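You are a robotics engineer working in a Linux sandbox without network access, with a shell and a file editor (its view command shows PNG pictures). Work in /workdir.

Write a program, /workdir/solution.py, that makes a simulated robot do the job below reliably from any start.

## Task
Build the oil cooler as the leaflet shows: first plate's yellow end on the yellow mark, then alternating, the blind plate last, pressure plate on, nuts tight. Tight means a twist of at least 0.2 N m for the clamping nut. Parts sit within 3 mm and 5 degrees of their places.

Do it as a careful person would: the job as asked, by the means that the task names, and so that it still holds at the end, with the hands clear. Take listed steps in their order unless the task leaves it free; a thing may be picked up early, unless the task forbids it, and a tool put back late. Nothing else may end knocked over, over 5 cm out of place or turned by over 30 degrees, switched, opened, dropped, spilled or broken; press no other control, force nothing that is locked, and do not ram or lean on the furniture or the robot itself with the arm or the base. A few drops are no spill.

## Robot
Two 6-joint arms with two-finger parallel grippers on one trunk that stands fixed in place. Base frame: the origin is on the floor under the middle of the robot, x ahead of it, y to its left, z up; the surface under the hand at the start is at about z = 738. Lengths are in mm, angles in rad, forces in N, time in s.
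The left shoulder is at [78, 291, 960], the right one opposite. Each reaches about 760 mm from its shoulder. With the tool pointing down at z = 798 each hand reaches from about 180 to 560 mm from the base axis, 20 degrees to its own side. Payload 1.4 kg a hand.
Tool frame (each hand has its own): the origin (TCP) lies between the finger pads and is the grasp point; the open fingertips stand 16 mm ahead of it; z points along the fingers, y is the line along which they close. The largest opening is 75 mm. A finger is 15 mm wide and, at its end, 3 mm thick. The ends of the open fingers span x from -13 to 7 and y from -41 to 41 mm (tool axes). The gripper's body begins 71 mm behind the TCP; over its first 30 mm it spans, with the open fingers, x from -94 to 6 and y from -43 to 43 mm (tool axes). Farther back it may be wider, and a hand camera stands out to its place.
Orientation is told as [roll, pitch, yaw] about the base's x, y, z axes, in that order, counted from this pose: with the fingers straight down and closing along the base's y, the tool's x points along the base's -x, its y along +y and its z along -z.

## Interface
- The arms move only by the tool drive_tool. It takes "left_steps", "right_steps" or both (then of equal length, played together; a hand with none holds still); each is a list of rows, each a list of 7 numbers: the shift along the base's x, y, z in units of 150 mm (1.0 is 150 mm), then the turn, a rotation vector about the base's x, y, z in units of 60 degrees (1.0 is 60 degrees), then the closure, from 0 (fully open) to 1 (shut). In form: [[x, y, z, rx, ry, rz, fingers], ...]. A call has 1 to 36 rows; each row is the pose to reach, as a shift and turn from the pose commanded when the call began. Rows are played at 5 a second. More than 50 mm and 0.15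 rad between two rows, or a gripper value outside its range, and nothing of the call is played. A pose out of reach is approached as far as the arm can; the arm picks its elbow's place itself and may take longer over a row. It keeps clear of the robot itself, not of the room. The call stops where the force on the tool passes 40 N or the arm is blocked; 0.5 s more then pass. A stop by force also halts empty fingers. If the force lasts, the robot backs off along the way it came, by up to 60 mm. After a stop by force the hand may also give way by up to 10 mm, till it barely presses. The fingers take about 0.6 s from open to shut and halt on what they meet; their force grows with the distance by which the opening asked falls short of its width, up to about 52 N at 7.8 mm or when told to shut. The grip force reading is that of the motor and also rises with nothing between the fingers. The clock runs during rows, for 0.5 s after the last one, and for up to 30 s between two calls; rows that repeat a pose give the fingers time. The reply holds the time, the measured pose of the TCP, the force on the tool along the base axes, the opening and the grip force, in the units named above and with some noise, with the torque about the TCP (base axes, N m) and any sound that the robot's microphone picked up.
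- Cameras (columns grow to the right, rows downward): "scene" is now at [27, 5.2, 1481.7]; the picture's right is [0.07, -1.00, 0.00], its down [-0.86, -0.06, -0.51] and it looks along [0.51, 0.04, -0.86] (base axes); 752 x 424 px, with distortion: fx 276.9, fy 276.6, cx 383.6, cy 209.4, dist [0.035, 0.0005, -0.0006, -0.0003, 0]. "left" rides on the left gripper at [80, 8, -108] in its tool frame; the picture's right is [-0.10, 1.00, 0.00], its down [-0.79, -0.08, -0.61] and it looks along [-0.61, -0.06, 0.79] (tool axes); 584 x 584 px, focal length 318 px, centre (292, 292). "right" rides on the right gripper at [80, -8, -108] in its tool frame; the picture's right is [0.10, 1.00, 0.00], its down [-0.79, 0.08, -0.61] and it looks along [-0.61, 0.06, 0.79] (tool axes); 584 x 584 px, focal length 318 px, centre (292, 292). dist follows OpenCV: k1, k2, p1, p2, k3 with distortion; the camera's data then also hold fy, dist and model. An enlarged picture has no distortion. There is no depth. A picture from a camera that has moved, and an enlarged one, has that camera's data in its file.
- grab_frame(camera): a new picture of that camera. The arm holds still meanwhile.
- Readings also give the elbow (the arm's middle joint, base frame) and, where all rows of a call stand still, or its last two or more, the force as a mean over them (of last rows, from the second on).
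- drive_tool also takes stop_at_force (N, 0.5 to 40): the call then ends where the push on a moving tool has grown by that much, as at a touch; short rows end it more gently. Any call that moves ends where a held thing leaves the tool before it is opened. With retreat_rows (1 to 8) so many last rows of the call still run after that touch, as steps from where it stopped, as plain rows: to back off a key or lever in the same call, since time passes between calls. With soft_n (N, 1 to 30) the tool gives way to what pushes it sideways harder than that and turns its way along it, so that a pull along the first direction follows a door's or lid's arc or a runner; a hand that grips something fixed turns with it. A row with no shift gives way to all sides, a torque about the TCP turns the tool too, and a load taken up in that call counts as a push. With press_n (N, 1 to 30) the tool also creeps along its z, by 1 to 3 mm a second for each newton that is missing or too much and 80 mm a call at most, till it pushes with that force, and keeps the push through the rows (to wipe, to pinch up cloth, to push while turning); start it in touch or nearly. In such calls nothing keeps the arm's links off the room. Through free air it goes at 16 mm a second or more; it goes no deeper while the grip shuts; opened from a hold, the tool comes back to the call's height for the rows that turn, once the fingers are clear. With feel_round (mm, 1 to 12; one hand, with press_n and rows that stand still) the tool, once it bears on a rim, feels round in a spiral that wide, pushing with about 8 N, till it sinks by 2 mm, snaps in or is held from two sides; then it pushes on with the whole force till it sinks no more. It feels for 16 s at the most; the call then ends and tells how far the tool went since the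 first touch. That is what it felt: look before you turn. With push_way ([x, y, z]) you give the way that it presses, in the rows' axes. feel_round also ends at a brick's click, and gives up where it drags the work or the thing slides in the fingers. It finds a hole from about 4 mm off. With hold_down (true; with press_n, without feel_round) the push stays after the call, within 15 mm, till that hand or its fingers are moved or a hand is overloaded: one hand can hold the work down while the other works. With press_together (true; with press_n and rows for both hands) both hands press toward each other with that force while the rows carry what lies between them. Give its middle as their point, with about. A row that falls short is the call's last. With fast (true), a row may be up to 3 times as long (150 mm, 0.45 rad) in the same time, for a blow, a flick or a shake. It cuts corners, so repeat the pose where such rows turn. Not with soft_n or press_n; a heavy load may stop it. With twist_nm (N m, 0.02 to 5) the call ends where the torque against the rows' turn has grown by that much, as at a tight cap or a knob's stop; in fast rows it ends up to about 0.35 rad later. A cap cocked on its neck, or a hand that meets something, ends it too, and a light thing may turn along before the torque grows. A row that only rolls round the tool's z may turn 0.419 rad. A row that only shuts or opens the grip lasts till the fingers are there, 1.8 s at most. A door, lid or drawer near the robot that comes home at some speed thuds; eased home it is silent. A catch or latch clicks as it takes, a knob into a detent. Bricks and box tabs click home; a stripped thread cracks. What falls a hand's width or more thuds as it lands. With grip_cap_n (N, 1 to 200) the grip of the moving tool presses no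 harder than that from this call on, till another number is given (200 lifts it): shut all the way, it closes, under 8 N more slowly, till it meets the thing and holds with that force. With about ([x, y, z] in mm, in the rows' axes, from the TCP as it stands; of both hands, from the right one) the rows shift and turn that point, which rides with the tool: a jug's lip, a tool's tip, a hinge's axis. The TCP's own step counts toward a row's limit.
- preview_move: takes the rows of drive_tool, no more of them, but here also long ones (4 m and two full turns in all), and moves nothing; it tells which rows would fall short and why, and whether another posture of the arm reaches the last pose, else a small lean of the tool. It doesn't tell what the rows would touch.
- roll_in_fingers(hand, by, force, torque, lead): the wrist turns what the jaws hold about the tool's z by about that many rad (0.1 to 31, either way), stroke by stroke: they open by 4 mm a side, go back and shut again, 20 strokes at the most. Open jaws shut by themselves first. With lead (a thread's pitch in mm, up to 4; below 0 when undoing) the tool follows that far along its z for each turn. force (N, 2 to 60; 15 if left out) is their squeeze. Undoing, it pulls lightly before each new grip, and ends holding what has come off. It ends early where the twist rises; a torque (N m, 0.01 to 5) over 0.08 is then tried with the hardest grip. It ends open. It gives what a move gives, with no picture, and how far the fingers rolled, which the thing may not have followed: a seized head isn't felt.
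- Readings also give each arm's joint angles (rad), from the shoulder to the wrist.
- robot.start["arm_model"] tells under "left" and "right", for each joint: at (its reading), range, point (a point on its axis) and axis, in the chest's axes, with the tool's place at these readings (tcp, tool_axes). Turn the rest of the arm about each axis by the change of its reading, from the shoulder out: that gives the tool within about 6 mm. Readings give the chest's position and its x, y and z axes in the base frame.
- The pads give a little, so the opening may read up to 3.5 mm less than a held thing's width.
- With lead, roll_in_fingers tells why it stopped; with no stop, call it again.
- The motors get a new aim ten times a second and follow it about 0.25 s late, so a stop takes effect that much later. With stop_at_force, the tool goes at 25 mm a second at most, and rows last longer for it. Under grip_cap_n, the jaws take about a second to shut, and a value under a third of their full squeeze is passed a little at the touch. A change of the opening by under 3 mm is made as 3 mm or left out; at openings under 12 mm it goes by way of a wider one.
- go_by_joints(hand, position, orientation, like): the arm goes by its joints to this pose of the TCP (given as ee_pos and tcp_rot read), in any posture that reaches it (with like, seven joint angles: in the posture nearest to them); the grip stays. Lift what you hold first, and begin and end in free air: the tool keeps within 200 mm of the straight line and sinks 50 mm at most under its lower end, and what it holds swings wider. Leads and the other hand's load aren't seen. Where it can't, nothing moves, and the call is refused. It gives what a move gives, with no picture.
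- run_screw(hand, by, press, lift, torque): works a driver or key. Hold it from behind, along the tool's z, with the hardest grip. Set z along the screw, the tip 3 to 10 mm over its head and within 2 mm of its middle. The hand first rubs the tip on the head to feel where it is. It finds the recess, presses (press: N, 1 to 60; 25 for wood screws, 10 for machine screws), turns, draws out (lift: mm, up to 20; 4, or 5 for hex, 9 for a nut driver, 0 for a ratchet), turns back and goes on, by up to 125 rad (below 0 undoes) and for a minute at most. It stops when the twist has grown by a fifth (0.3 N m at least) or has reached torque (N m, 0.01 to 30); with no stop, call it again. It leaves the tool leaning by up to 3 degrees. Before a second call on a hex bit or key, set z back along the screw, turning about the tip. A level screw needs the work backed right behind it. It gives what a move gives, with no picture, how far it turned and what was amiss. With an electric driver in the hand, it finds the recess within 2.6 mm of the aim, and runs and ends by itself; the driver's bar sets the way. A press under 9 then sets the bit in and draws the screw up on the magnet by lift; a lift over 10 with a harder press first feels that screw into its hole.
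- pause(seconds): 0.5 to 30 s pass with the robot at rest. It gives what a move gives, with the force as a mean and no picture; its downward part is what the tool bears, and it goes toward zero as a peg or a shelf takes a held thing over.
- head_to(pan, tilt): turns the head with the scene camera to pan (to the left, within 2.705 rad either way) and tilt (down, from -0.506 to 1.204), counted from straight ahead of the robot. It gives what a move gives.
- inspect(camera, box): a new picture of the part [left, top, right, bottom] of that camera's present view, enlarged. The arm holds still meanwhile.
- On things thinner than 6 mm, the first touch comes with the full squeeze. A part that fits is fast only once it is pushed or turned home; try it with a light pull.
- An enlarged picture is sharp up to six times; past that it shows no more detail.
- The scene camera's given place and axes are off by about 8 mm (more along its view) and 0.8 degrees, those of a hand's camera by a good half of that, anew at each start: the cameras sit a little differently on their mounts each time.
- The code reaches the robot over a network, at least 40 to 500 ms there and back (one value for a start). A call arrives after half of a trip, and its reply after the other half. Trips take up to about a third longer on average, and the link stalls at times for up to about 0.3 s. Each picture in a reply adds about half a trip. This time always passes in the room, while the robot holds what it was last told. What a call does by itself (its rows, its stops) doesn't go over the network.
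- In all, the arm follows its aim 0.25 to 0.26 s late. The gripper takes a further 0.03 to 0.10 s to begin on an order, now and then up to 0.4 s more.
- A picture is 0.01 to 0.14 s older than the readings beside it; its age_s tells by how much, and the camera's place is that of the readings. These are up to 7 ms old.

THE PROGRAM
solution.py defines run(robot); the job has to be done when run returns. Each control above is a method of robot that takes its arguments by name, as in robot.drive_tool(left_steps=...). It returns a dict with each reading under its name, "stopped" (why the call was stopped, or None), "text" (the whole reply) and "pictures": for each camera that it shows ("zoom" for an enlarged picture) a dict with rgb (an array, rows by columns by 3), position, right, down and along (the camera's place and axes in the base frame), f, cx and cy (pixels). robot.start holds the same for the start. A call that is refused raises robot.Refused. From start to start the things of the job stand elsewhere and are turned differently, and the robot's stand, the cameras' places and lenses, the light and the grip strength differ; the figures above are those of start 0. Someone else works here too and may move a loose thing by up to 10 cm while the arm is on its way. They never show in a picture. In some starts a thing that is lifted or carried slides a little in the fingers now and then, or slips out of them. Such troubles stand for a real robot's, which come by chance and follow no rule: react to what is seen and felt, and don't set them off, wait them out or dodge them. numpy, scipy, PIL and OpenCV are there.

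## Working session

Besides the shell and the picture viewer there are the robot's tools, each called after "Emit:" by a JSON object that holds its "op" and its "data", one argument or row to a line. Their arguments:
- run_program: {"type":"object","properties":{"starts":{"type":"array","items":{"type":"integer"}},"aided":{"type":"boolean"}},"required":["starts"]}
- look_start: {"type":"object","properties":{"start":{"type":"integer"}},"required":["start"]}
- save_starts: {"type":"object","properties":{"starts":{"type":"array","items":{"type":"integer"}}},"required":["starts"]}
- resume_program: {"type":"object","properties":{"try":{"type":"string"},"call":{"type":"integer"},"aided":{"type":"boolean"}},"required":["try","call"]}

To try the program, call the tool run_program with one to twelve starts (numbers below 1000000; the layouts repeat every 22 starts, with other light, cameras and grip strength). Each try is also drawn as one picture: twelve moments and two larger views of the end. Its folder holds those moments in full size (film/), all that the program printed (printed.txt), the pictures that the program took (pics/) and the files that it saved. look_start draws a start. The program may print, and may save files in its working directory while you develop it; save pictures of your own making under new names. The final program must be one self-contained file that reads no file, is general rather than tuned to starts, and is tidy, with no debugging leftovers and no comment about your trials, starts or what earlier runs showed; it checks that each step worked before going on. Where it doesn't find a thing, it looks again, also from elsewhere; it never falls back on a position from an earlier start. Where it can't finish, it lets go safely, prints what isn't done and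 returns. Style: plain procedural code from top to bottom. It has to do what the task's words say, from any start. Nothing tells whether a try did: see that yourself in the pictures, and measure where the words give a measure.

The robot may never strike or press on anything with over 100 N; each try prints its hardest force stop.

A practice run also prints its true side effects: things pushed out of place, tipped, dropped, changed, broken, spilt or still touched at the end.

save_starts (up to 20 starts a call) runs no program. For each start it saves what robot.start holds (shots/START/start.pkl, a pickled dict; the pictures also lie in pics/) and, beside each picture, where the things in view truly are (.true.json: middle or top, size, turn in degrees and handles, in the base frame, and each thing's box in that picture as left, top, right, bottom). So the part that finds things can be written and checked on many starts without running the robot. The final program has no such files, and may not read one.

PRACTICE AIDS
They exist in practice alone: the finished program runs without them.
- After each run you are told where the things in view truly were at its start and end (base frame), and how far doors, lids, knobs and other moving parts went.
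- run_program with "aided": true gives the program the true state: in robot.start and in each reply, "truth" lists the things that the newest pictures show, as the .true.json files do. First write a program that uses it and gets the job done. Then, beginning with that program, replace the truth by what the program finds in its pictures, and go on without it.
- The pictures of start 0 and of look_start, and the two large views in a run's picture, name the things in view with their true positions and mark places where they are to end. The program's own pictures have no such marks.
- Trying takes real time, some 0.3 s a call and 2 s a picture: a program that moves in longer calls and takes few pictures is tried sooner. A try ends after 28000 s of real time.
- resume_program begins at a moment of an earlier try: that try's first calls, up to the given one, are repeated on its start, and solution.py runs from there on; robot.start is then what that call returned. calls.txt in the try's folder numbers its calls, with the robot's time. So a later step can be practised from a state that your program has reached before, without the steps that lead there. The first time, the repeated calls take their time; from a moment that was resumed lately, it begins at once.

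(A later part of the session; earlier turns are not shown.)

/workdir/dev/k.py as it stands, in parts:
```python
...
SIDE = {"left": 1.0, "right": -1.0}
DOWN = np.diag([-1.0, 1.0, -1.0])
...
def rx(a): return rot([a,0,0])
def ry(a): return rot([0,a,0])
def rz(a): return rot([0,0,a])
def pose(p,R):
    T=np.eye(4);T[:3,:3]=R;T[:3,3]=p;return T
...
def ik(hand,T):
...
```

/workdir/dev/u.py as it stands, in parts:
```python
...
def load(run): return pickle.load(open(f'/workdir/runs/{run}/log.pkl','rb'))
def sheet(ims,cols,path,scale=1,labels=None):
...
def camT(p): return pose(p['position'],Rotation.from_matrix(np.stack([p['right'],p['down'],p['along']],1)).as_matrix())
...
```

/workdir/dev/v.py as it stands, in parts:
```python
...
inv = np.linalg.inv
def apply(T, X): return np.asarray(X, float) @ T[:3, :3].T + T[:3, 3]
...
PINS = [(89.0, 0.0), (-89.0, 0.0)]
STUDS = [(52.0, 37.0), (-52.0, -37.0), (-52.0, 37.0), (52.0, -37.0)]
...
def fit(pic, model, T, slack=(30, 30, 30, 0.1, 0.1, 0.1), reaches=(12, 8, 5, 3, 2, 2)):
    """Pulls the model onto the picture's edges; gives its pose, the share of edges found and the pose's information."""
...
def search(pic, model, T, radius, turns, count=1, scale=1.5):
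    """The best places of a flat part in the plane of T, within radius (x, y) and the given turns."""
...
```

View /workdir/dev/a.png

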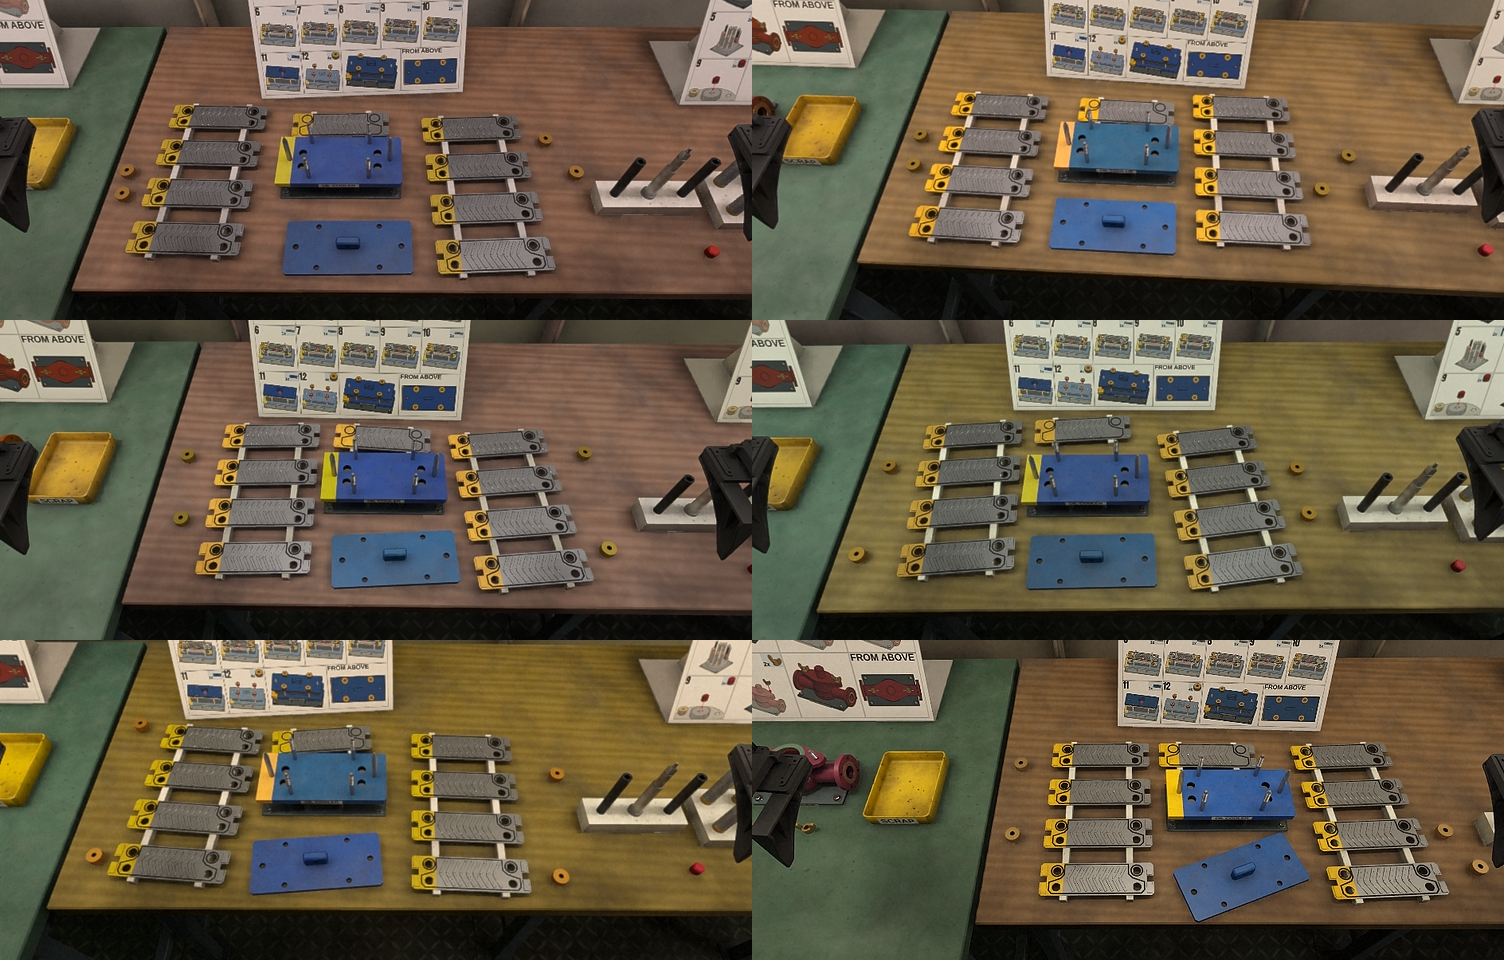

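```bash
cd /workdir/dev
cat > t6.py <<'E'
from u import *
from v import *
np.set_printoptions(suppress=True,linewidth=200,precision=1)
D=pickle.load(open('t5.pkl','rb'))
def hull(w,hand):
    P=[]
    for h in np.arange(0,88,5.):
        b=np.interp(h,[0,15,30,45,55,65,70],[-5,-17,-30,-43,-54,-75,-94]);t=np.interp(h,[0,28,67],[3,7,25])
        for x in np.linspace(b,6,int((6-b)/7)+2):
            for y in np.linspace(w/2,w/2+t,int(t/9)+2): P+=[(x,y,16-h),(x,-y,16-h)]
    P+=[(x,y,z) for x in np.linspace(-94,6,12) for y in np.linspace(-43,43,10) for z in(-71,-90)]
    P+=[(86+x,8*SIDE[hand]+y,-116+z) for x in(-13,0,13) for y in (-13,0,13) for z in(-13,13)]
    P+=[(x,8*SIDE[hand],-112) for x in range(0,80,8)]
    return np.array(P)
def boxd(P,T,half):
    d=np.abs(apply(inv(T),P))-half
    return (np.linalg.norm(np.maximum(d,0),axis=1)+np.minimum(d.max(1),0)).min()
def clear(P,W):
    c=[boxd(P,W@pose([0,0,-5],np.eye(3)),[110,50,5]),boxd(P,W@pose([0,0,-49],np.eye(3)),[115,55,3])]
    c+=[boxd(P,W@pose([x,y,30],np.eye(3)),[4,4,28]) for x,y in STUDS]+[boxd(P,W@pose([x,y,32],np.eye(3)),[4,4,32]) for x,y in PINS]
    return min(c)
for s,(W,t) in D.items():
    bl=[x for x in t if x['name']=='blind plate'][0]
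    W[2,3]=bl['centre'][2]+36
    if s==14: W[0,3]=517
    Pl=pose(bl['centre'],rz(np.radians(bl['yaw']+180)))
    out=[]
    for name,width,spots in(('full',58,[(u,0) for u in(-75,-30,0,30,75)]),('ear',23.6,[(89.5,17.2),(-89.5,17.2)])):
      best=[]
      for hand in SIDE:
        H=hull(width+(10 if name=='full' else 6),hand)
        for th in range(0,40,2):
          for cam in(1,-1):
            for ph in range(-40,21,5):
              for u,v in spots:
                R=rx(-np.radians(th))@rz(0 if cam<0 else np.pi)@DOWN@ry(np.radians(ph))
                zz=rx(-np.radians(th))@[0,0,-1]
                tip=np.array([u,v,0])+zz*(3+width/2*np.sin(np.radians(th)))
                T=Pl@pose(tip-R[:,2]*16,R)
                q,m=ik(hand,T)
                if m<4 or abs(q[6])>2.03 or abs(q[4])>1.5: continue
                best.append((th,-round(clear(apply(T,H),W)),hand,cam,ph,u,round(m)))
      best.sort()
      ok=[b for b in best if -b[1]>=3]
      out.append((name,best[0],ok[0] if ok else None))
    print(s,out)
E
python3 t6.py
```

```text
0 [('full', (4, -1, 'left', 1, -40, 75, 4), None), ('ear', (0, -11, 'left', 1, -40, 89.5, 5), (0, -11, 'left', 1, -40, 89.5, 5))]
1 [('full', (12, -9, 'right', -1, -40, -75, 5), (12, -9, 'right', -1, -40, -75, 5)), ('ear', (8, -28, 'right', 1, 20, -89.5, 5), (8, -28, 'right', 1, 20, -89.5, 5))]
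2 [('full', (4, 0, 'left', 1, -40, 75, 4), None), ('ear', (0, -9, 'left', 1, -40, 89.5, 7), (0, -9, 'left', 1, -40, 89.5, 7))]
4 [('full', (6, -2, 'right', -1, -40, -75, 5), None), ('ear', (2, -11, 'right', -1, -40, -89.5, 10), (2, -11, 'right', -1, -40, -89.5, 10))]
5 [('full', (20, -15, 'left', -1, 20, 75, 4), (20, -15, 'left', -1, 20, 75, 4)), ('ear', (14, -26, 'left', 1, -40, 89.5, 7), (14, -26, 'left', 1, -40, 89.5, 7))]
7 [('full', (16, 5, 'right', -1, -40, -75, 6), (24, -18, 'left', -1, 15, 75, 5)), ('ear', (10, 4, 'right', -1, -40, -89.5, 8), (18, -28, 'left', 1, -40, 89.5, 6))]
11 [('full', (6, 2, 'right', -1, -40, -75, 6), None), ('ear', (2, -7, 'right', -1, -40, -89.5, 10), (2, -7, 'right', -1, -40, -89.5, 10))]
13 [('full', (8, -23, 'left', 1, -40, 75, 6), (8, -23, 'left', 1, -40, 75, 6)), ('ear', (4, -35, 'left', 1, -40, 89.5, 8), (4, -35, 'left', 1, -40, 89.5, 8))]
14 [('full', (4, 1, 'left', 1, -40, 75, 10), None), ('ear', (0, -5, 'left', -1, 15, 89.5, 6), (0, -5, 'left', -1, 15, 89.5, 6))]
15 [('full', (0, -11, 'left', 1, -40, 75, 12), (0, -11, 'left', 1, -40, 75, 12)), ('ear', (0, -16, 'left', 1, -40, 89.5, 31), (0, -16, 'left', 1, -40, 89.5, 31))]
16 [('full', (4, -6, 'right', -1, -25, -75, 4), (4, -6, 'right', -1, -25, -75, 4)), ('ear', (0, -13, 'right', 1, 10, -89.5, 5), (0, -13, 'right', 1, 10, -89.5, 5))]
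19 [('full', (16, 3, 'left', 1, -15, 75, 4), (18, -13, 'left', -1, 10, 75, 5)), ('ear', (12, -15, 'left', -1, -5, 89.5, 4), (12, -15, 'left', -1, -5, 89.5, 4))]
```

```bash
cd /workdir; ls; ls dev runs; cat dev/k.py
```

```text
dev
pics
runs
shots
solution.py
start0
dev:
a.png
all.png
b.png
c.png
exp1.py
exp2.py
exp3.py
exp4.py
exp5.py
geo.pkl
geo.py
h.py
k.py
kin.py
t1.pkl
t1.py
t2.pkl
t2.py
t3.py
t4.py
t5.pkl
t5.py
t6.py
u.py
v.py

runs:
002_start1
003_start1
004_start3
005_start3
006_start25
006_start3
006_start47
007_start1
007_start9
008_start0
008_start1
008_start11
008_start13
008_start14
008_start15
008_start16
008_start19
008_start2
008_start4
008_start5
008_start7
import numpy as np
from scipy.spatial.transform import Rotation
SIDE = {"left": 1.0, "right": -1.0}
DOWN = np.diag([-1.0, 1.0, -1.0])
def rot(v): return Rotation.from_rotvec(np.asarray(v,float)).as_matrix()
def rotvec(R): return Rotation.from_matrix(R).as_rotvec()
def rx(a): return rot([a,0,0])
def ry(a): return rot([0,a,0])
def rz(a): return rot([0,0,a])
def pose(p,R):
    T=np.eye(4);T[:3,:3]=R;T[:3,3]=p;return T
def fk(hand,q):
    s=SIDE[hand]
    a,b,_,c,d,e,f=q
    A=rz(-s*a)
    p=np.array([20+264*np.sin(b)+252.2*np.cos(1.811-b-c),0,264*np.cos(b)+252.2*np.sin(1.811-b-c)])
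    B=ry(b+c+d-np.pi)
    p=p+B@[0,0,-74.0]
    R=B@rx(s*(e-np.pi/2))@rz(s*f)@DOWN
    p=p+R@[44.0,0,166.3]
    return pose(A@p+[60,300*s,960],A@R)
def ik(hand,T):
    s=SIDE[hand];R=T[:3,:3]
    w=T[:3,3]-R@[44.0,0,166.3]-[60,300*s,960]
    az=np.arctan2(w[1],w[0])
    M=rz(-az)@R@DOWN
    pit=np.arctan2(M[0,2],M[2,2]);e=-np.arcsin(M[1,2]);f=np.arctan2(M[1,0],M[1,1])
    r=np.hypot(w[0],w[1])-20+74*np.sin(pit);z=w[2]+74*np.cos(pit)
    D=np.hypot(r,z)
    bend=np.arccos(np.clip((D*D-264**2-252.2**2)/(2*264*252.2),-1,1))
    el=np.arctan2(z,r)+np.arctan2(252.2*np.sin(bend),264+252.2*np.cos(bend))
    b=np.pi/2-el;c=1.811-b-(el-bend)
    return np.array([-s*az,b,0,c,pit+np.pi-b-c,np.pi/2+s*e,s*f]),516.2-D
def read_pose(r,hand):
    return pose(r[hand+"_ee_pos"],Rotation.from_euler("xyz",r[hand+"_tcp_rot"]).as_matrix()@DOWN)
```

```bash
cd /workdir; cat dev/v.py; cat dev/u.py; cat dev/h.py
```

```text
import cv2
from k import *
inv = np.linalg.inv
def apply(T, X): return np.asarray(X, float) @ T[:3, :3].T + T[:3, 3]
def nudge(T, d): return T @ pose(d[:3], rot(d[3:]))
def gap(A, B):
    D = inv(A) @ B
    return np.r_[D[:3, 3], rotvec(D[:3, :3])]
def unit(v): return v / (np.linalg.norm(v, axis=-1, keepdims=True) + 1e-12)

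BLUE, YELLOW, LINE, ANY = range(4)

def stroke(points, kind, z=0.0, wall=0, step=4.0):
    """Samples along a polyline, its inside on the left: place, direction, kind, whether a wall drops from it."""
    points = np.array([list(p) + [z] * (3 - len(p)) for p in points], float)
    rows = []
    for a, b in zip(points[:-1], points[1:]):
        n = max(1, int(np.linalg.norm(b - a) / step))
        rows += [[*(a + (b - a) * (i + 0.5) / n), *unit(b - a), kind, wall] for i in range(n)]
    return np.array(rows)

def circle(x, y, z, radius, kind, n=12, way=1):
    a = np.arange(n) * 2 * np.pi / n
    c, s, one = np.cos(a), np.sin(a), np.ones(n)
    return np.stack([x + radius * c, y + radius * s, z * one, -s * way, c * way, 0 * one, kind * one, 0 * one], 1)

PINS = [(89.0, 0.0), (-89.0, 0.0)]
STUDS = [(52.0, 37.0), (-52.0, -37.0), (-52.0, 37.0), (52.0, -37.0)]
def base_model(Lh=110,W=50,Yb=84,Ly=110,Wy=50,pu=89,ph=64,su=52,sv=37,sh=56.4,hu=67,hv=14.5,hr=7,pr=4.5,sr=4,pt=1.6,stp=2.3):
    PINS=[(pu,0),(-pu,0)];STUDS=[(su*a,sv*b) for a in(1,-1) for b in (1,-1)]
    return dict(
    edges=np.vstack([
        stroke([(Yb, W), (-Lh+5, W), (-Lh, W-5), (-Lh, -W+5), (-Lh+5, -W), (Yb, -W)], BLUE, wall=1, step=5),
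        stroke([(Yb, -W), (Yb, W)], BLUE),
        stroke([(Yb, -Wy), (Ly, -Wy), (Ly, Wy), (Yb, Wy)], YELLOW, wall=1),
        *[circle(hu * i, hv * j, 0, hr, BLUE, 10, -1) for i in (1, -1) for j in (1, -1)],
        *[circle(x, y, ph, pt, ANY, 6) for x, y in PINS],
        *[circle(x, y, sh, stp, ANY, 6) for x, y in STUDS]]),
    posts=[(x, y, pr, 20, 50) for x, y in PINS] + [(x, y, sr, 25, 50) for x, y in STUDS])
def plate_model(gz=0.5,gv=26.3,g1=54,g2=80,ru=67,rv=14.5,rr=9.8,yb=56,sl=84,sw=5.6,a=61,b=-.7,c=6,d=20,e=74.5,f=-8,Lh=95,W=29):
    half=[(0,-gv),(g1,-gv),(g1,f),(a,b),(g2,c),(g2,d),(e,gv),(0,gv)]
    end=[(78,-W),(Lh-4,-W),(Lh,-W+4),(Lh,-sw),(sl,-sw),(sl,sw),(Lh,sw),(Lh,W-4),(Lh-4,W),(78,W)]
    return dict(edges=np.vstack([
        stroke(half,LINE,gz),stroke([(-x,y) for x,y in half],LINE,gz),
        circle(ru,-rv,gz,rr,LINE,16),circle(-ru,-rv,gz,rr,LINE,16),
        stroke([(yb,24),(yb,-3)],YELLOW),stroke([(yb,-W)]+end+[(yb,W)],YELLOW,wall=1),
        stroke([(-x,-y) for x,y in end],ANY,wall=1)]),posts=[])
def cover_model(Lh=107,W=48,pu=89,su=52,sv=37,pr=5.2,sr=4.7,hz=26,hu=17,hv=4):
    PINS=[(pu,0),(-pu,0)];STUDS=[(su*a,sv*b) for a in(1,-1) for b in (1,-1)]
    o=[(-Lh+4,-W),(Lh-4,-W),(Lh,-W+4),(Lh,W-4),(Lh-4,W)]
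    return dict(edges=np.vstack([stroke(o,BLUE,wall=1,step=5),stroke([(-x,-y) for x,y in o],BLUE,wall=1,step=5),
        *[circle(x,y,0,pr,BLUE,12,-1) for x,y in PINS],*[circle(x,y,0,sr,BLUE,12,-1) for x,y in STUDS],
        stroke([(hu,hv),(-hu,hv),(-hu,-hv),(hu,-hv),(hu,hv)],ANY,hz)]),posts=[])

def pixels(pic, P):
    return P[..., :2] / np.maximum(P[..., 2:], 1.0) * pic["f"] + [pic["cx"] - 0.5, pic["cy"] - 0.5]

def sample(image, U):
    U = U.astype(np.float32)
    return cv2.remap(image, U[..., 0], U[..., 1], cv2.INTER_LINEAR, borderMode=cv2.BORDER_REPLICATE)

def prepare(p):
    p=dict(p);p['image']=cv2.GaussianBlur(p['rgb'].astype(np.float32),(0,0),0.6)
    p['free']=np.ones(p['rgb'].shape[:2],np.uint8)
    p['free'][:2]=p['free'][-2:]=0;p['free'][:,:2]=p['free'][:,-2:]=0
    return p

def outline(model, eye):
    rows = [model["edges"]]
    for x, y, radius, low, high in model["posts"]:
        side = unit(np.array([y - eye[1], eye[0] - x])) * radius
        rows += [stroke([(*c, low), (*c, high)], ANY, step=5) for c in ((x, y) + side, (x, y) - side)]
    return np.vstack(rows)

def match(pic, model, T, reach):
    """For each visible sample of the model at T (camera frame): the nearest fitting edge across it."""
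    eye = inv(T)[:3, 3]
    E = outline(model, eye)
    U = pixels(pic, apply(T, E[:, :3]))
    seen = sample(pic["free"], U[None])[0] > 0
    E, U = E[seen], U[seen]
    if len(E) < 8:
        return None
    X, D, kind = E[:, :3], E[:, 3:6], E[:, 6]
    outward = np.cross(D, [0, 0, 1.0])
    along = pixels(pic, apply(T, X + D)) - U
    N = unit(along)[:, ::-1] * [-1, 1]
    width = np.abs(np.sum((pixels(pic, apply(T, X + outward)) - U) * N, 1))
    arm = np.where(kind == LINE, np.maximum(1.7 * width + 0.3, 1.3), 1.0)[:, None, None] * N[:, None]
    steps = np.arange(-reach - 0.5, reach + 0.6, 0.5)
    at = U[:, None] + steps[:, None] * N[:, None]
    inner, middle, outer = [sum(sample(pic["image"], at + k * arm + j * along[:, None]) for j in (-0.7, 0, 0.7)) / 3
                            for k in (-1, 0, 1)]
    level = middle.mean((1, 2))[:, None] + 15
    change = inner - outer
    blue = change[..., 2] - change[..., 0]
    walled = ((E[:, 7] > 0) & (np.sum(outward * unit(eye - X), 1) > 0.08))[:, None]
    answer = np.choose(kind.astype(int)[:, None], [
        np.where(walled, change[..., 2], blue), np.where(walled, change[..., 0], -blue),
        np.minimum(inner.max(2), outer.max(2)) - middle.max(2), np.linalg.norm(change, axis=2) / 1.7]) / level
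    a, b, c = answer[:, :-2], answer[:, 1:-1], answer[:, 2:]
    merit = np.where((b >= a) & (b > c) & (b > 0.04), b / (np.abs(b) + 0.3), 0) * np.exp(-(steps[1:-1] / reach) ** 2)
    i, best = np.arange(len(E)), merit.argmax(1)
    a, b, c = a[i, best], b[i, best], c[i, best]
    found = merit[i, best] > 0
    offset = steps[1:-1][best] + np.where(found, 0.25 * (c - a) / np.maximum(2 * b - a - c, 1e-6), 0)
    return dict(X=X, N=N, U=U + N * offset[:, None], offset=offset, weight=found * np.clip(b / 0.15, 0, 1), kind=kind)

def fit(pic, model, T, slack=(30, 30, 30, 0.1, 0.1, 0.1), reaches=(12, 8, 5, 3, 2, 2)):
    """Pulls the model onto the picture's edges; gives its pose, the share of edges found and the pose's information."""
    first, prior = T, np.diag(1 / np.square(slack))
    for reach in reaches:
        m = match(pic, model, T, reach)
        if m is None:
            return T, 0.0, np.zeros((6, 6))
        for _ in range(4):
            P = apply(T, m["X"])
            miss = np.sum((m["U"] - pixels(pic, P)) * m["N"], 1)
            G = np.c_[m["N"], -np.sum(m["N"] * P[:, :2], 1) / P[:, 2]] * pic["f"] / P[:, 2:] @ T[:3, :3]
            J = np.c_[G, np.cross(m["X"], G)]
            w = m["weight"] / (1 + (miss / (0.35 * reach)) ** 2) ** 2 / (0.5 * reach) ** 2
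            info = J.T @ (J * w[:, None])
            T = nudge(T, np.linalg.solve(info + prior, J.T @ (w * miss) + prior @ gap(T, first)))
    return T, float(np.mean(m["weight"] * (np.abs(miss) < 1.0))), info

def from_above(pic, T, half, scale):
    """The picture laid onto the plane z = 0 of T, rows along y and columns along x, and which of it is in view."""
    x, y = np.meshgrid(*[np.arange(-int(h / scale), int(h / scale) + 1) * scale for h in half])
    U = pixels(pic, apply(T, np.dstack([x, y, 0 * x])))
    blur = 0.4 * scale * pic["f"] / np.linalg.norm(T[:3, 3])
    return sample(cv2.GaussianBlur(pic["image"], (0, 0), blur), U), sample(pic["free"], U)

def search(pic, model, T, radius, turns, count=1, scale=1.5):
    """The best places of a flat part in the plane of T, within radius (x, y) and the given turns."""
    size = int(125 / scale)
    top, free = from_above(pic, T, np.add(radius, (125, 125)), scale)
    level = cv2.GaussianBlur(top.mean(2), (0, 0), 5) + 15
    tint = cv2.GaussianBlur(top[..., 2] - top[..., 0], (0, 0), 0.7)
    gy, gx = np.gradient(tint) / level
    value = top.max(2)
    line = cv2.morphologyEx(value, cv2.MORPH_BLACKHAT, np.ones((5, 5))) / level
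    line = line / (line + 0.3)
    norm = np.hypot(gx, gy) + 0.1
    maps = [cv2.GaussianBlur((m * free).astype(np.float32), (0, 0), 1.3)
            for m in (gx / norm, gy / norm, 2 * (line - cv2.GaussianBlur(line, (0, 0), 4)))]
    E = model["edges"][model["edges"][:, 6] != ANY]
    sign = (E[:, 6] == BLUE) * 1.0 - (E[:, 6] == YELLOW)
    scores = []
    for turn in turns:
        X, D = E[:, :3] @ rz(turn).T, E[:, 3:6] @ rz(turn).T
        cell = tuple(np.round(X[:, 1::-1] / scale).astype(int).T + size)
        total = 0
        for image, weight in zip(maps, (-D[:, 1] * sign, D[:, 0] * sign, E[:, 6] == LINE)):
            if weight.any():
                stamp = np.zeros((2 * size + 1, 2 * size + 1), np.float32)
                np.add.at(stamp, cell, weight)
                total = total + cv2.matchTemplate(image, stamp, cv2.TM_CCORR) / len(E)
        scores.append(total)
    score, which = np.max(scores, 0), np.argmax(scores, 0)
    places = []
    for _ in range(count):
        row, col = np.unravel_index(score.argmax(), score.shape)
        shift = [(col - score.shape[1] // 2) * scale, (row - score.shape[0] // 2) * scale, 0]
        places.append((T @ pose(shift, rz(turns[which[row, col]])), float(score[row, col])))
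        cv2.circle(score, (int(col), int(row)), int(30 / scale), -1, -1)
    return places

def mount(hand):
    s=SIDE[hand]
    R=np.array([[-.1*s,.995,0],[-.788,-.079*s,-.611],[-.608,-.061*s,.7915]]).T
    return pose([80,8*s,-108],Rotation.from_matrix(R).as_matrix())
def cover_up(pic,P,grow=3):
    hull=cv2.convexHull(np.round(np.clip(pixels(pic,P),-5000,5000)).astype(np.int32))
    cv2.fillConvexPoly(pic['free'],hull,0);cv2.polylines(pic['free'],[hull],True,0,2*grow)
def draw(pic,model,T,im=None):
    im=cv2.resize(pic['rgb'],None,fx=2,fy=2,interpolation=cv2.INTER_CUBIC) if im is None else im
    m=match(pic,model,T,2)
    if m:
      for u,o,w in zip(pixels(pic,apply(T,m['X'])),m['offset'],m['weight']):
        cv2.circle(im,tuple(int(x) for x in np.round((u*2+.5)*4)),6,(0,255,0) if w>.5 and abs(o)<1 else (255,0,0),-1,cv2.LINE_AA,2)
    return im
import pickle,cv2,numpy as np
def load(run): return pickle.load(open(f'/workdir/runs/{run}/log.pkl','rb'))
def sheet(ims,cols,path,scale=1,labels=None):
    h=max(i.shape[0] for i in ims);w=max(i.shape[1] for i in ims)
    rows=(len(ims)+cols-1)//cols
    g=np.zeros((rows*h,cols*w,3),np.uint8)
    for k,i in enumerate(ims):
        i=np.ascontiguousarray(i).copy()
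        if i.ndim==2:i=np.dstack([i]*3)
        if labels is not None: cv2.putText(i,str(labels[k]),(4,16),0,0.5/min(1,scale*1.3),(0,255,0),1)
        g[k//cols*h:k//cols*h+i.shape[0],k%cols*w:k%cols*w+i.shape[1]]=i
    if scale!=1:g=cv2.resize(g,None,fx=scale,fy=scale,interpolation=cv2.INTER_AREA if scale<1 else cv2.INTER_CUBIC)
    cv2.imwrite(path,g[:,:,::-1])
from k import *
def camT(p): return pose(p['position'],Rotation.from_matrix(np.stack([p['right'],p['down'],p['along']],1)).as_matrix())
def px(p,P): return P[...,:2]/P[...,2:]*p['f']+[p['cx']-.5,p['cy']-.5]
def tf(T,X): return np.asarray(X,float)@T[:3,:3].T+T[:3,3]
def orthoview(p,Tco,xr,yr,s,z=0,grid=10,gamma=1):
    xs=np.arange(xr[0]*s,xr[1]*s+1)/s;ys=np.arange(yr[1]*s,yr[0]*s-1,-1)/s
    X,Y=np.meshgrid(xs,ys);U=px(p,tf(Tco,np.dstack([X,Y,X*0+z]))).astype(np.float32)
    im=cv2.remap(p['rgb'],U[...,0],U[...,1],cv2.INTER_CUBIC)
    im=(255*(im/255)**gamma).astype(np.uint8)
    if grid:
        for x in range(int(np.ceil(xr[0]/grid))*grid,xr[1]+1,grid):
            for y in range(int(np.ceil(yr[0]/grid))*grid,yr[1]+1,grid):
                cv2.drawMarker(im,(int((x-xr[0])*s),int((yr[1]-y)*s)),(255,0,0),cv2.MARKER_CROSS,4)
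                if x==int(np.ceil(xr[0]/grid))*grid: cv2.putText(im,str(y),(2,int((yr[1]-y)*s)+4),0,.35,(0,255,0))
            cv2.putText(im,str(x),(int((x-xr[0])*s)-8,10),0,.35,(0,255,0))
    return im
import pickle,os,time
LOG=[]
st={}
def go(h,T,g=0.0,tag='',**kw):
    robot=st['robot']
    C=read_pose(st['r'],h)
    d=T[:3,3]-C[:3,3];w=rotvec(T[:3,:3]@C[:3,:3].T)
    n=int(max(1,np.ceil(np.linalg.norm(d)/30),np.ceil(np.linalg.norm(w)/.12)))
    rows=[list(d*(i+1)/n/150)+list(w*(i+1)/n/np.radians(60))+[g] for i in range(n)]
    r=robot.drive_tool(**{h+'_steps':rows},**kw);st['r']=r
    M=read_pose(r,h)
    print(tag,h,n,'t',r['time_s'],'err',np.round(M[:3,3]-T[:3,3],1),np.round(np.degrees(rotvec(M[:3,:3]@T[:3,:3].T)),2),'F',r[h+'_ft_force'],r['stopped'],'dq',np.round(np.array(r[h+'_joint angles'])-ik(h,T)[0],3),round(ik(h,T)[1]))
    return r
def go2(h,T,g=0.0):
    go(h,T,g);return go(h,T,g)
def pic(cam,box=None,tag=''):
    robot=st['robot']
    r=robot.grab_frame(camera=cam) if box is None else robot.inspect(camera=cam,box=[int(b) for b in box])
    p=list(r['pictures'].values())[0]
    LOG.append(dict(cam=cam,tag=tag,r={k:v for k,v in st['r'].items() if k!='pictures'},p=p,truth=r.get('truth')))
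    return p
def proj(p,X):
    d=np.asarray(X,float)-p['position']
    return np.stack([d@p['right'],d@p['down']],-1)/(d@p['along'])[...,None]*p['f']+[p['cx'],p['cy']]
def tool(yaw,ph=0,th=0): return rz(np.radians(yaw))@DOWN@rx(np.radians(th))@ry(np.radians(ph))
def camat(h,X,dist,R):
    al=R@np.array([-.61,-.06*SIDE[h],.79])
    return pose(np.array(X)-al*dist-R@[80,8*SIDE[h],-108],R)
```

View /workdir/start0/pics/000_scene.png

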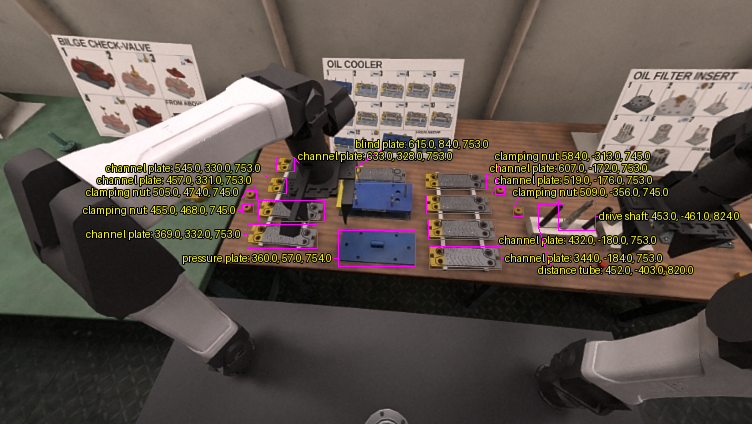

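```bash
cd /workdir/dev; cat t6.py; cat exp5.py; python -c "
from u import *
L=load('008_start0')
for e in L: print(e['cam'],e['tag'],e['p']['rgb'].shape,e['p']['f'])
sheet([L[1]['p']['rgb'],L[2]['p']['rgb']],1,'a.png')
for t in L[0]['truth']: print(t)
"
```

```text
from u import *
from v import *
np.set_printoptions(suppress=True,linewidth=200,precision=1)
D=pickle.load(open('t5.pkl','rb'))
def hull(w,hand):
    P=[]
    for h in np.arange(0,88,5.):
        b=np.interp(h,[0,15,30,45,55,65,70],[-5,-17,-30,-43,-54,-75,-94]);t=np.interp(h,[0,28,67],[3,7,25])
        for x in np.linspace(b,6,int((6-b)/7)+2):
            for y in np.linspace(w/2,w/2+t,int(t/9)+2): P+=[(x,y,16-h),(x,-y,16-h)]
    P+=[(x,y,z) for x in np.linspace(-94,6,12) for y in np.linspace(-43,43,10) for z in(-71,-90)]
    P+=[(86+x,8*SIDE[hand]+y,-116+z) for x in(-13,0,13) for y in (-13,0,13) for z in(-13,13)]
    P+=[(x,8*SIDE[hand],-112) for x in range(0,80,8)]
    return np.array(P)
def boxd(P,T,half):
    d=np.abs(apply(inv(T),P))-half
    return (np.linalg.norm(np.maximum(d,0),axis=1)+np.minimum(d.max(1),0)).min()
def clear(P,W):
    c=[boxd(P,W@pose([0,0,-5],np.eye(3)),[110,50,5]),boxd(P,W@pose([0,0,-49],np.eye(3)),[115,55,3])]
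    c+=[boxd(P,W@pose([x,y,30],np.eye(3)),[4,4,28]) for x,y in STUDS]+[boxd(P,W@pose([x,y,32],np.eye(3)),[4,4,32]) for x,y in PINS]
    return min(c)
for s,(W,t) in D.items():
    bl=[x for x in t if x['name']=='blind plate'][0]
    W[2,3]=bl['centre'][2]+36
    if s==14: W[0,3]=517
    Pl=pose(bl['centre'],rz(np.radians(bl['yaw']+180)))
    out=[]
    for name,width,spots in(('full',58,[(u,0) for u in(-75,-30,0,30,75)]),('ear',23.6,[(89.5,17.2),(-89.5,17.2)])):
      best=[]
      for hand in SIDE:
        H=hull(width+(10 if name=='full' else 6),hand)
        for th in range(0,40,2):
          for cam in(1,-1):
            for ph in range(-40,21,5):
              for u,v in spots:
                R=rx(-np.radians(th))@rz(0 if cam<0 else np.pi)@DOWN@ry(np.radians(ph))
                zz=rx(-np.radians(th))@[0,0,-1]
                tip=np.array([u,v,0])+zz*(3+width/2*np.sin(np.radians(th)))
                T=Pl@pose(tip-R[:,2]*16,R)
                q,m=ik(hand,T)
                if m<4 or abs(q[6])>2.03 or abs(q[4])>1.5: continue
                best.append((th,-round(clear(apply(T,H),W)),hand,cam,ph,u,round(m)))
      best.sort()
      ok=[b for b in best if -b[1]>=3]
      out.append((name,best[0],ok[0] if ok else None))
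    print(s,out)
def run(robot):
    st['r']=robot.start;st['robot']=robot
    import io,contextlib
    with contextlib.redirect_stdout(io.StringIO()):
        for h in SIDE: go(h,pose([270,450*SIDE[h],1005],tool(0)))
        st['r']=robot.head_to(pan=0.0,tilt=1.0)
        s=pic('scene')
        def view(X,w,tag):
            u=proj(s,X);k=s['f']*w/2/((np.array(X)-s['position'])@s['along'])
            pic('scene',[u[0]-k,u[1]-k*.56,u[0]+k,u[1]+k*.56],tag)
        view([490,0,750],1400,'all')
        t=robot.start['truth']
        c=np.mean([x['centre'] for x in t if x['name'] in('blind plate','pressure plate')],0)
        view(c+[0,0,50],400,'base')
        for y in (300,0,-300): view(c+[-10,y,0],700,'tile')
        for h in SIDE:
            for g in (0,.6):
                go(h,pose([380,c[1]+390*SIDE[h],960],tool(0)),g);pic(h,[172,200,412,440],'tips')
            pic(h,None,'hand')
    pickle.dump(LOG,open('log.pkl','wb'))
scene  (424, 752, 3) 276.9
scene all (421, 752, 3) 466.7
scene base (421, 752, 3) 1532.4
scene tile (421, 752, 3) 917.5
scene tile (421, 752, 3) 918.1
scene tile (421, 752, 3) 918.7
left tips (584, 584, 3) 774.4
left tips (584, 584, 3) 774.4
left hand (584, 584, 3) 318.3
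right tips (584, 584, 3) 774.4
right tips (584, 584, 3) 774.4
right hand (584, 584, 3) 318.3
{'name': 'channel plate', 'centre': [369.0, 332.0, 753.0], 'size': [190.0, 58.0, 4.0], 'yaw': -91.0, 'tilt': 0, 'foot_top_z': [751.0, 755.0]}
{'name': 'channel plate', 'centre': [457.0, 331.0, 753.0], 'size': [190.0, 58.0, 4.0], 'yaw': -91.0, 'tilt': 0, 'foot_top_z': [751.0, 755.0]}
{'name': 'channel plate', 'centre': [545.0, 330.0, 753.0], 'size': [190.0, 58.0, 4.0], 'yaw': -91.0, 'tilt': 0, 'foot_top_z': [751.0, 755.0]}
{'name': 'channel plate', 'centre': [633.0, 328.0, 753.0], 'size': [190.0, 58.0, 4.0], 'yaw': -91.0, 'tilt': 0, 'foot_top_z': [751.0, 755.0]}
{'name': 'channel plate', 'centre': [344.0, -184.0, 753.0], 'size': [190.0, 58.0, 4.0], 'yaw': -87.0, 'tilt': 0, 'foot_top_z': [751.0, 755.0]}
{'name': 'channel plate', 'centre': [432.0, -180.0, 753.0], 'size': [190.0, 58.0, 4.0], 'yaw': -87.0, 'tilt': 0, 'foot_top_z': [751.0, 755.0]}
{'name': 'channel plate', 'centre': [519.0, -176.0, 753.0], 'size': [190.0, 58.0, 4.0], 'yaw': -87.0, 'tilt': 0, 'foot_top_z': [751.0, 755.0]}
{'name': 'channel plate', 'centre': [607.0, -172.0, 753.0], 'size': [190.0, 58.0, 4.0], 'yaw': -87.0, 'tilt': 0, 'foot_top_z': [751.0, 755.0]}
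{'name': 'blind plate', 'centre': [615.0, 84.0, 753.0], 'size': [190.0, 58.0, 4.0], 'yaw': -89.0, 'tilt': 0, 'foot_top_z': [751.0, 755.0]}
{'name': 'pressure plate', 'centre': [360.0, 57.0, 754.0], 'size': [214.0, 96.0, 34.0], 'yaw': -89.0, 'tilt': 0, 'foot_top_z': [737.0, 771.0]}
{'name': 'clamping nut', 'centre': [455.0, 468.0, 745.0], 'size': [26.0, 26.0, 16.0], 'yaw': -85.0, 'tilt': 0, 'foot_top_z': [737.0, 753.0]}
{'name': 'clamping nut', 'centre': [505.0, 474.0, 745.0], 'size': [26.0, 26.0, 16.0], 'yaw': -92.0, 'tilt': 0, 'foot_top_z': [737.0, 753.0]}
{'name': 'clamping nut', 'centre': [509.0, -356.0, 745.0], 'size': [26.0, 26.0, 16.0], 'yaw': -89.0, 'tilt': 0, 'foot_top_z': [737.0, 753.0]}
{'name': 'clamping nut', 'centre': [584.0, -313.0, 745.0], 'size': [26.0, 26.0, 16.0], 'yaw': -110.0, 'tilt': 0, 'foot_top_z': [737.0, 753.0]}
{'name': 'distance tube', 'centre': [452.0, -403.0, 820.0], 'size': [16.0, 16.0, 100.0], 'yaw': -90.0, 'tilt': 0, 'foot_top_z': [769.0, 870.0]}
{'name': 'drive shaft', 'centre': [453.0, -461.0, 824.0], 'size': [24.0, 24.0, 161.0], 'yaw': -90.0, 'tilt': 0, 'foot_top_z': [743.0, 904.0]}
```

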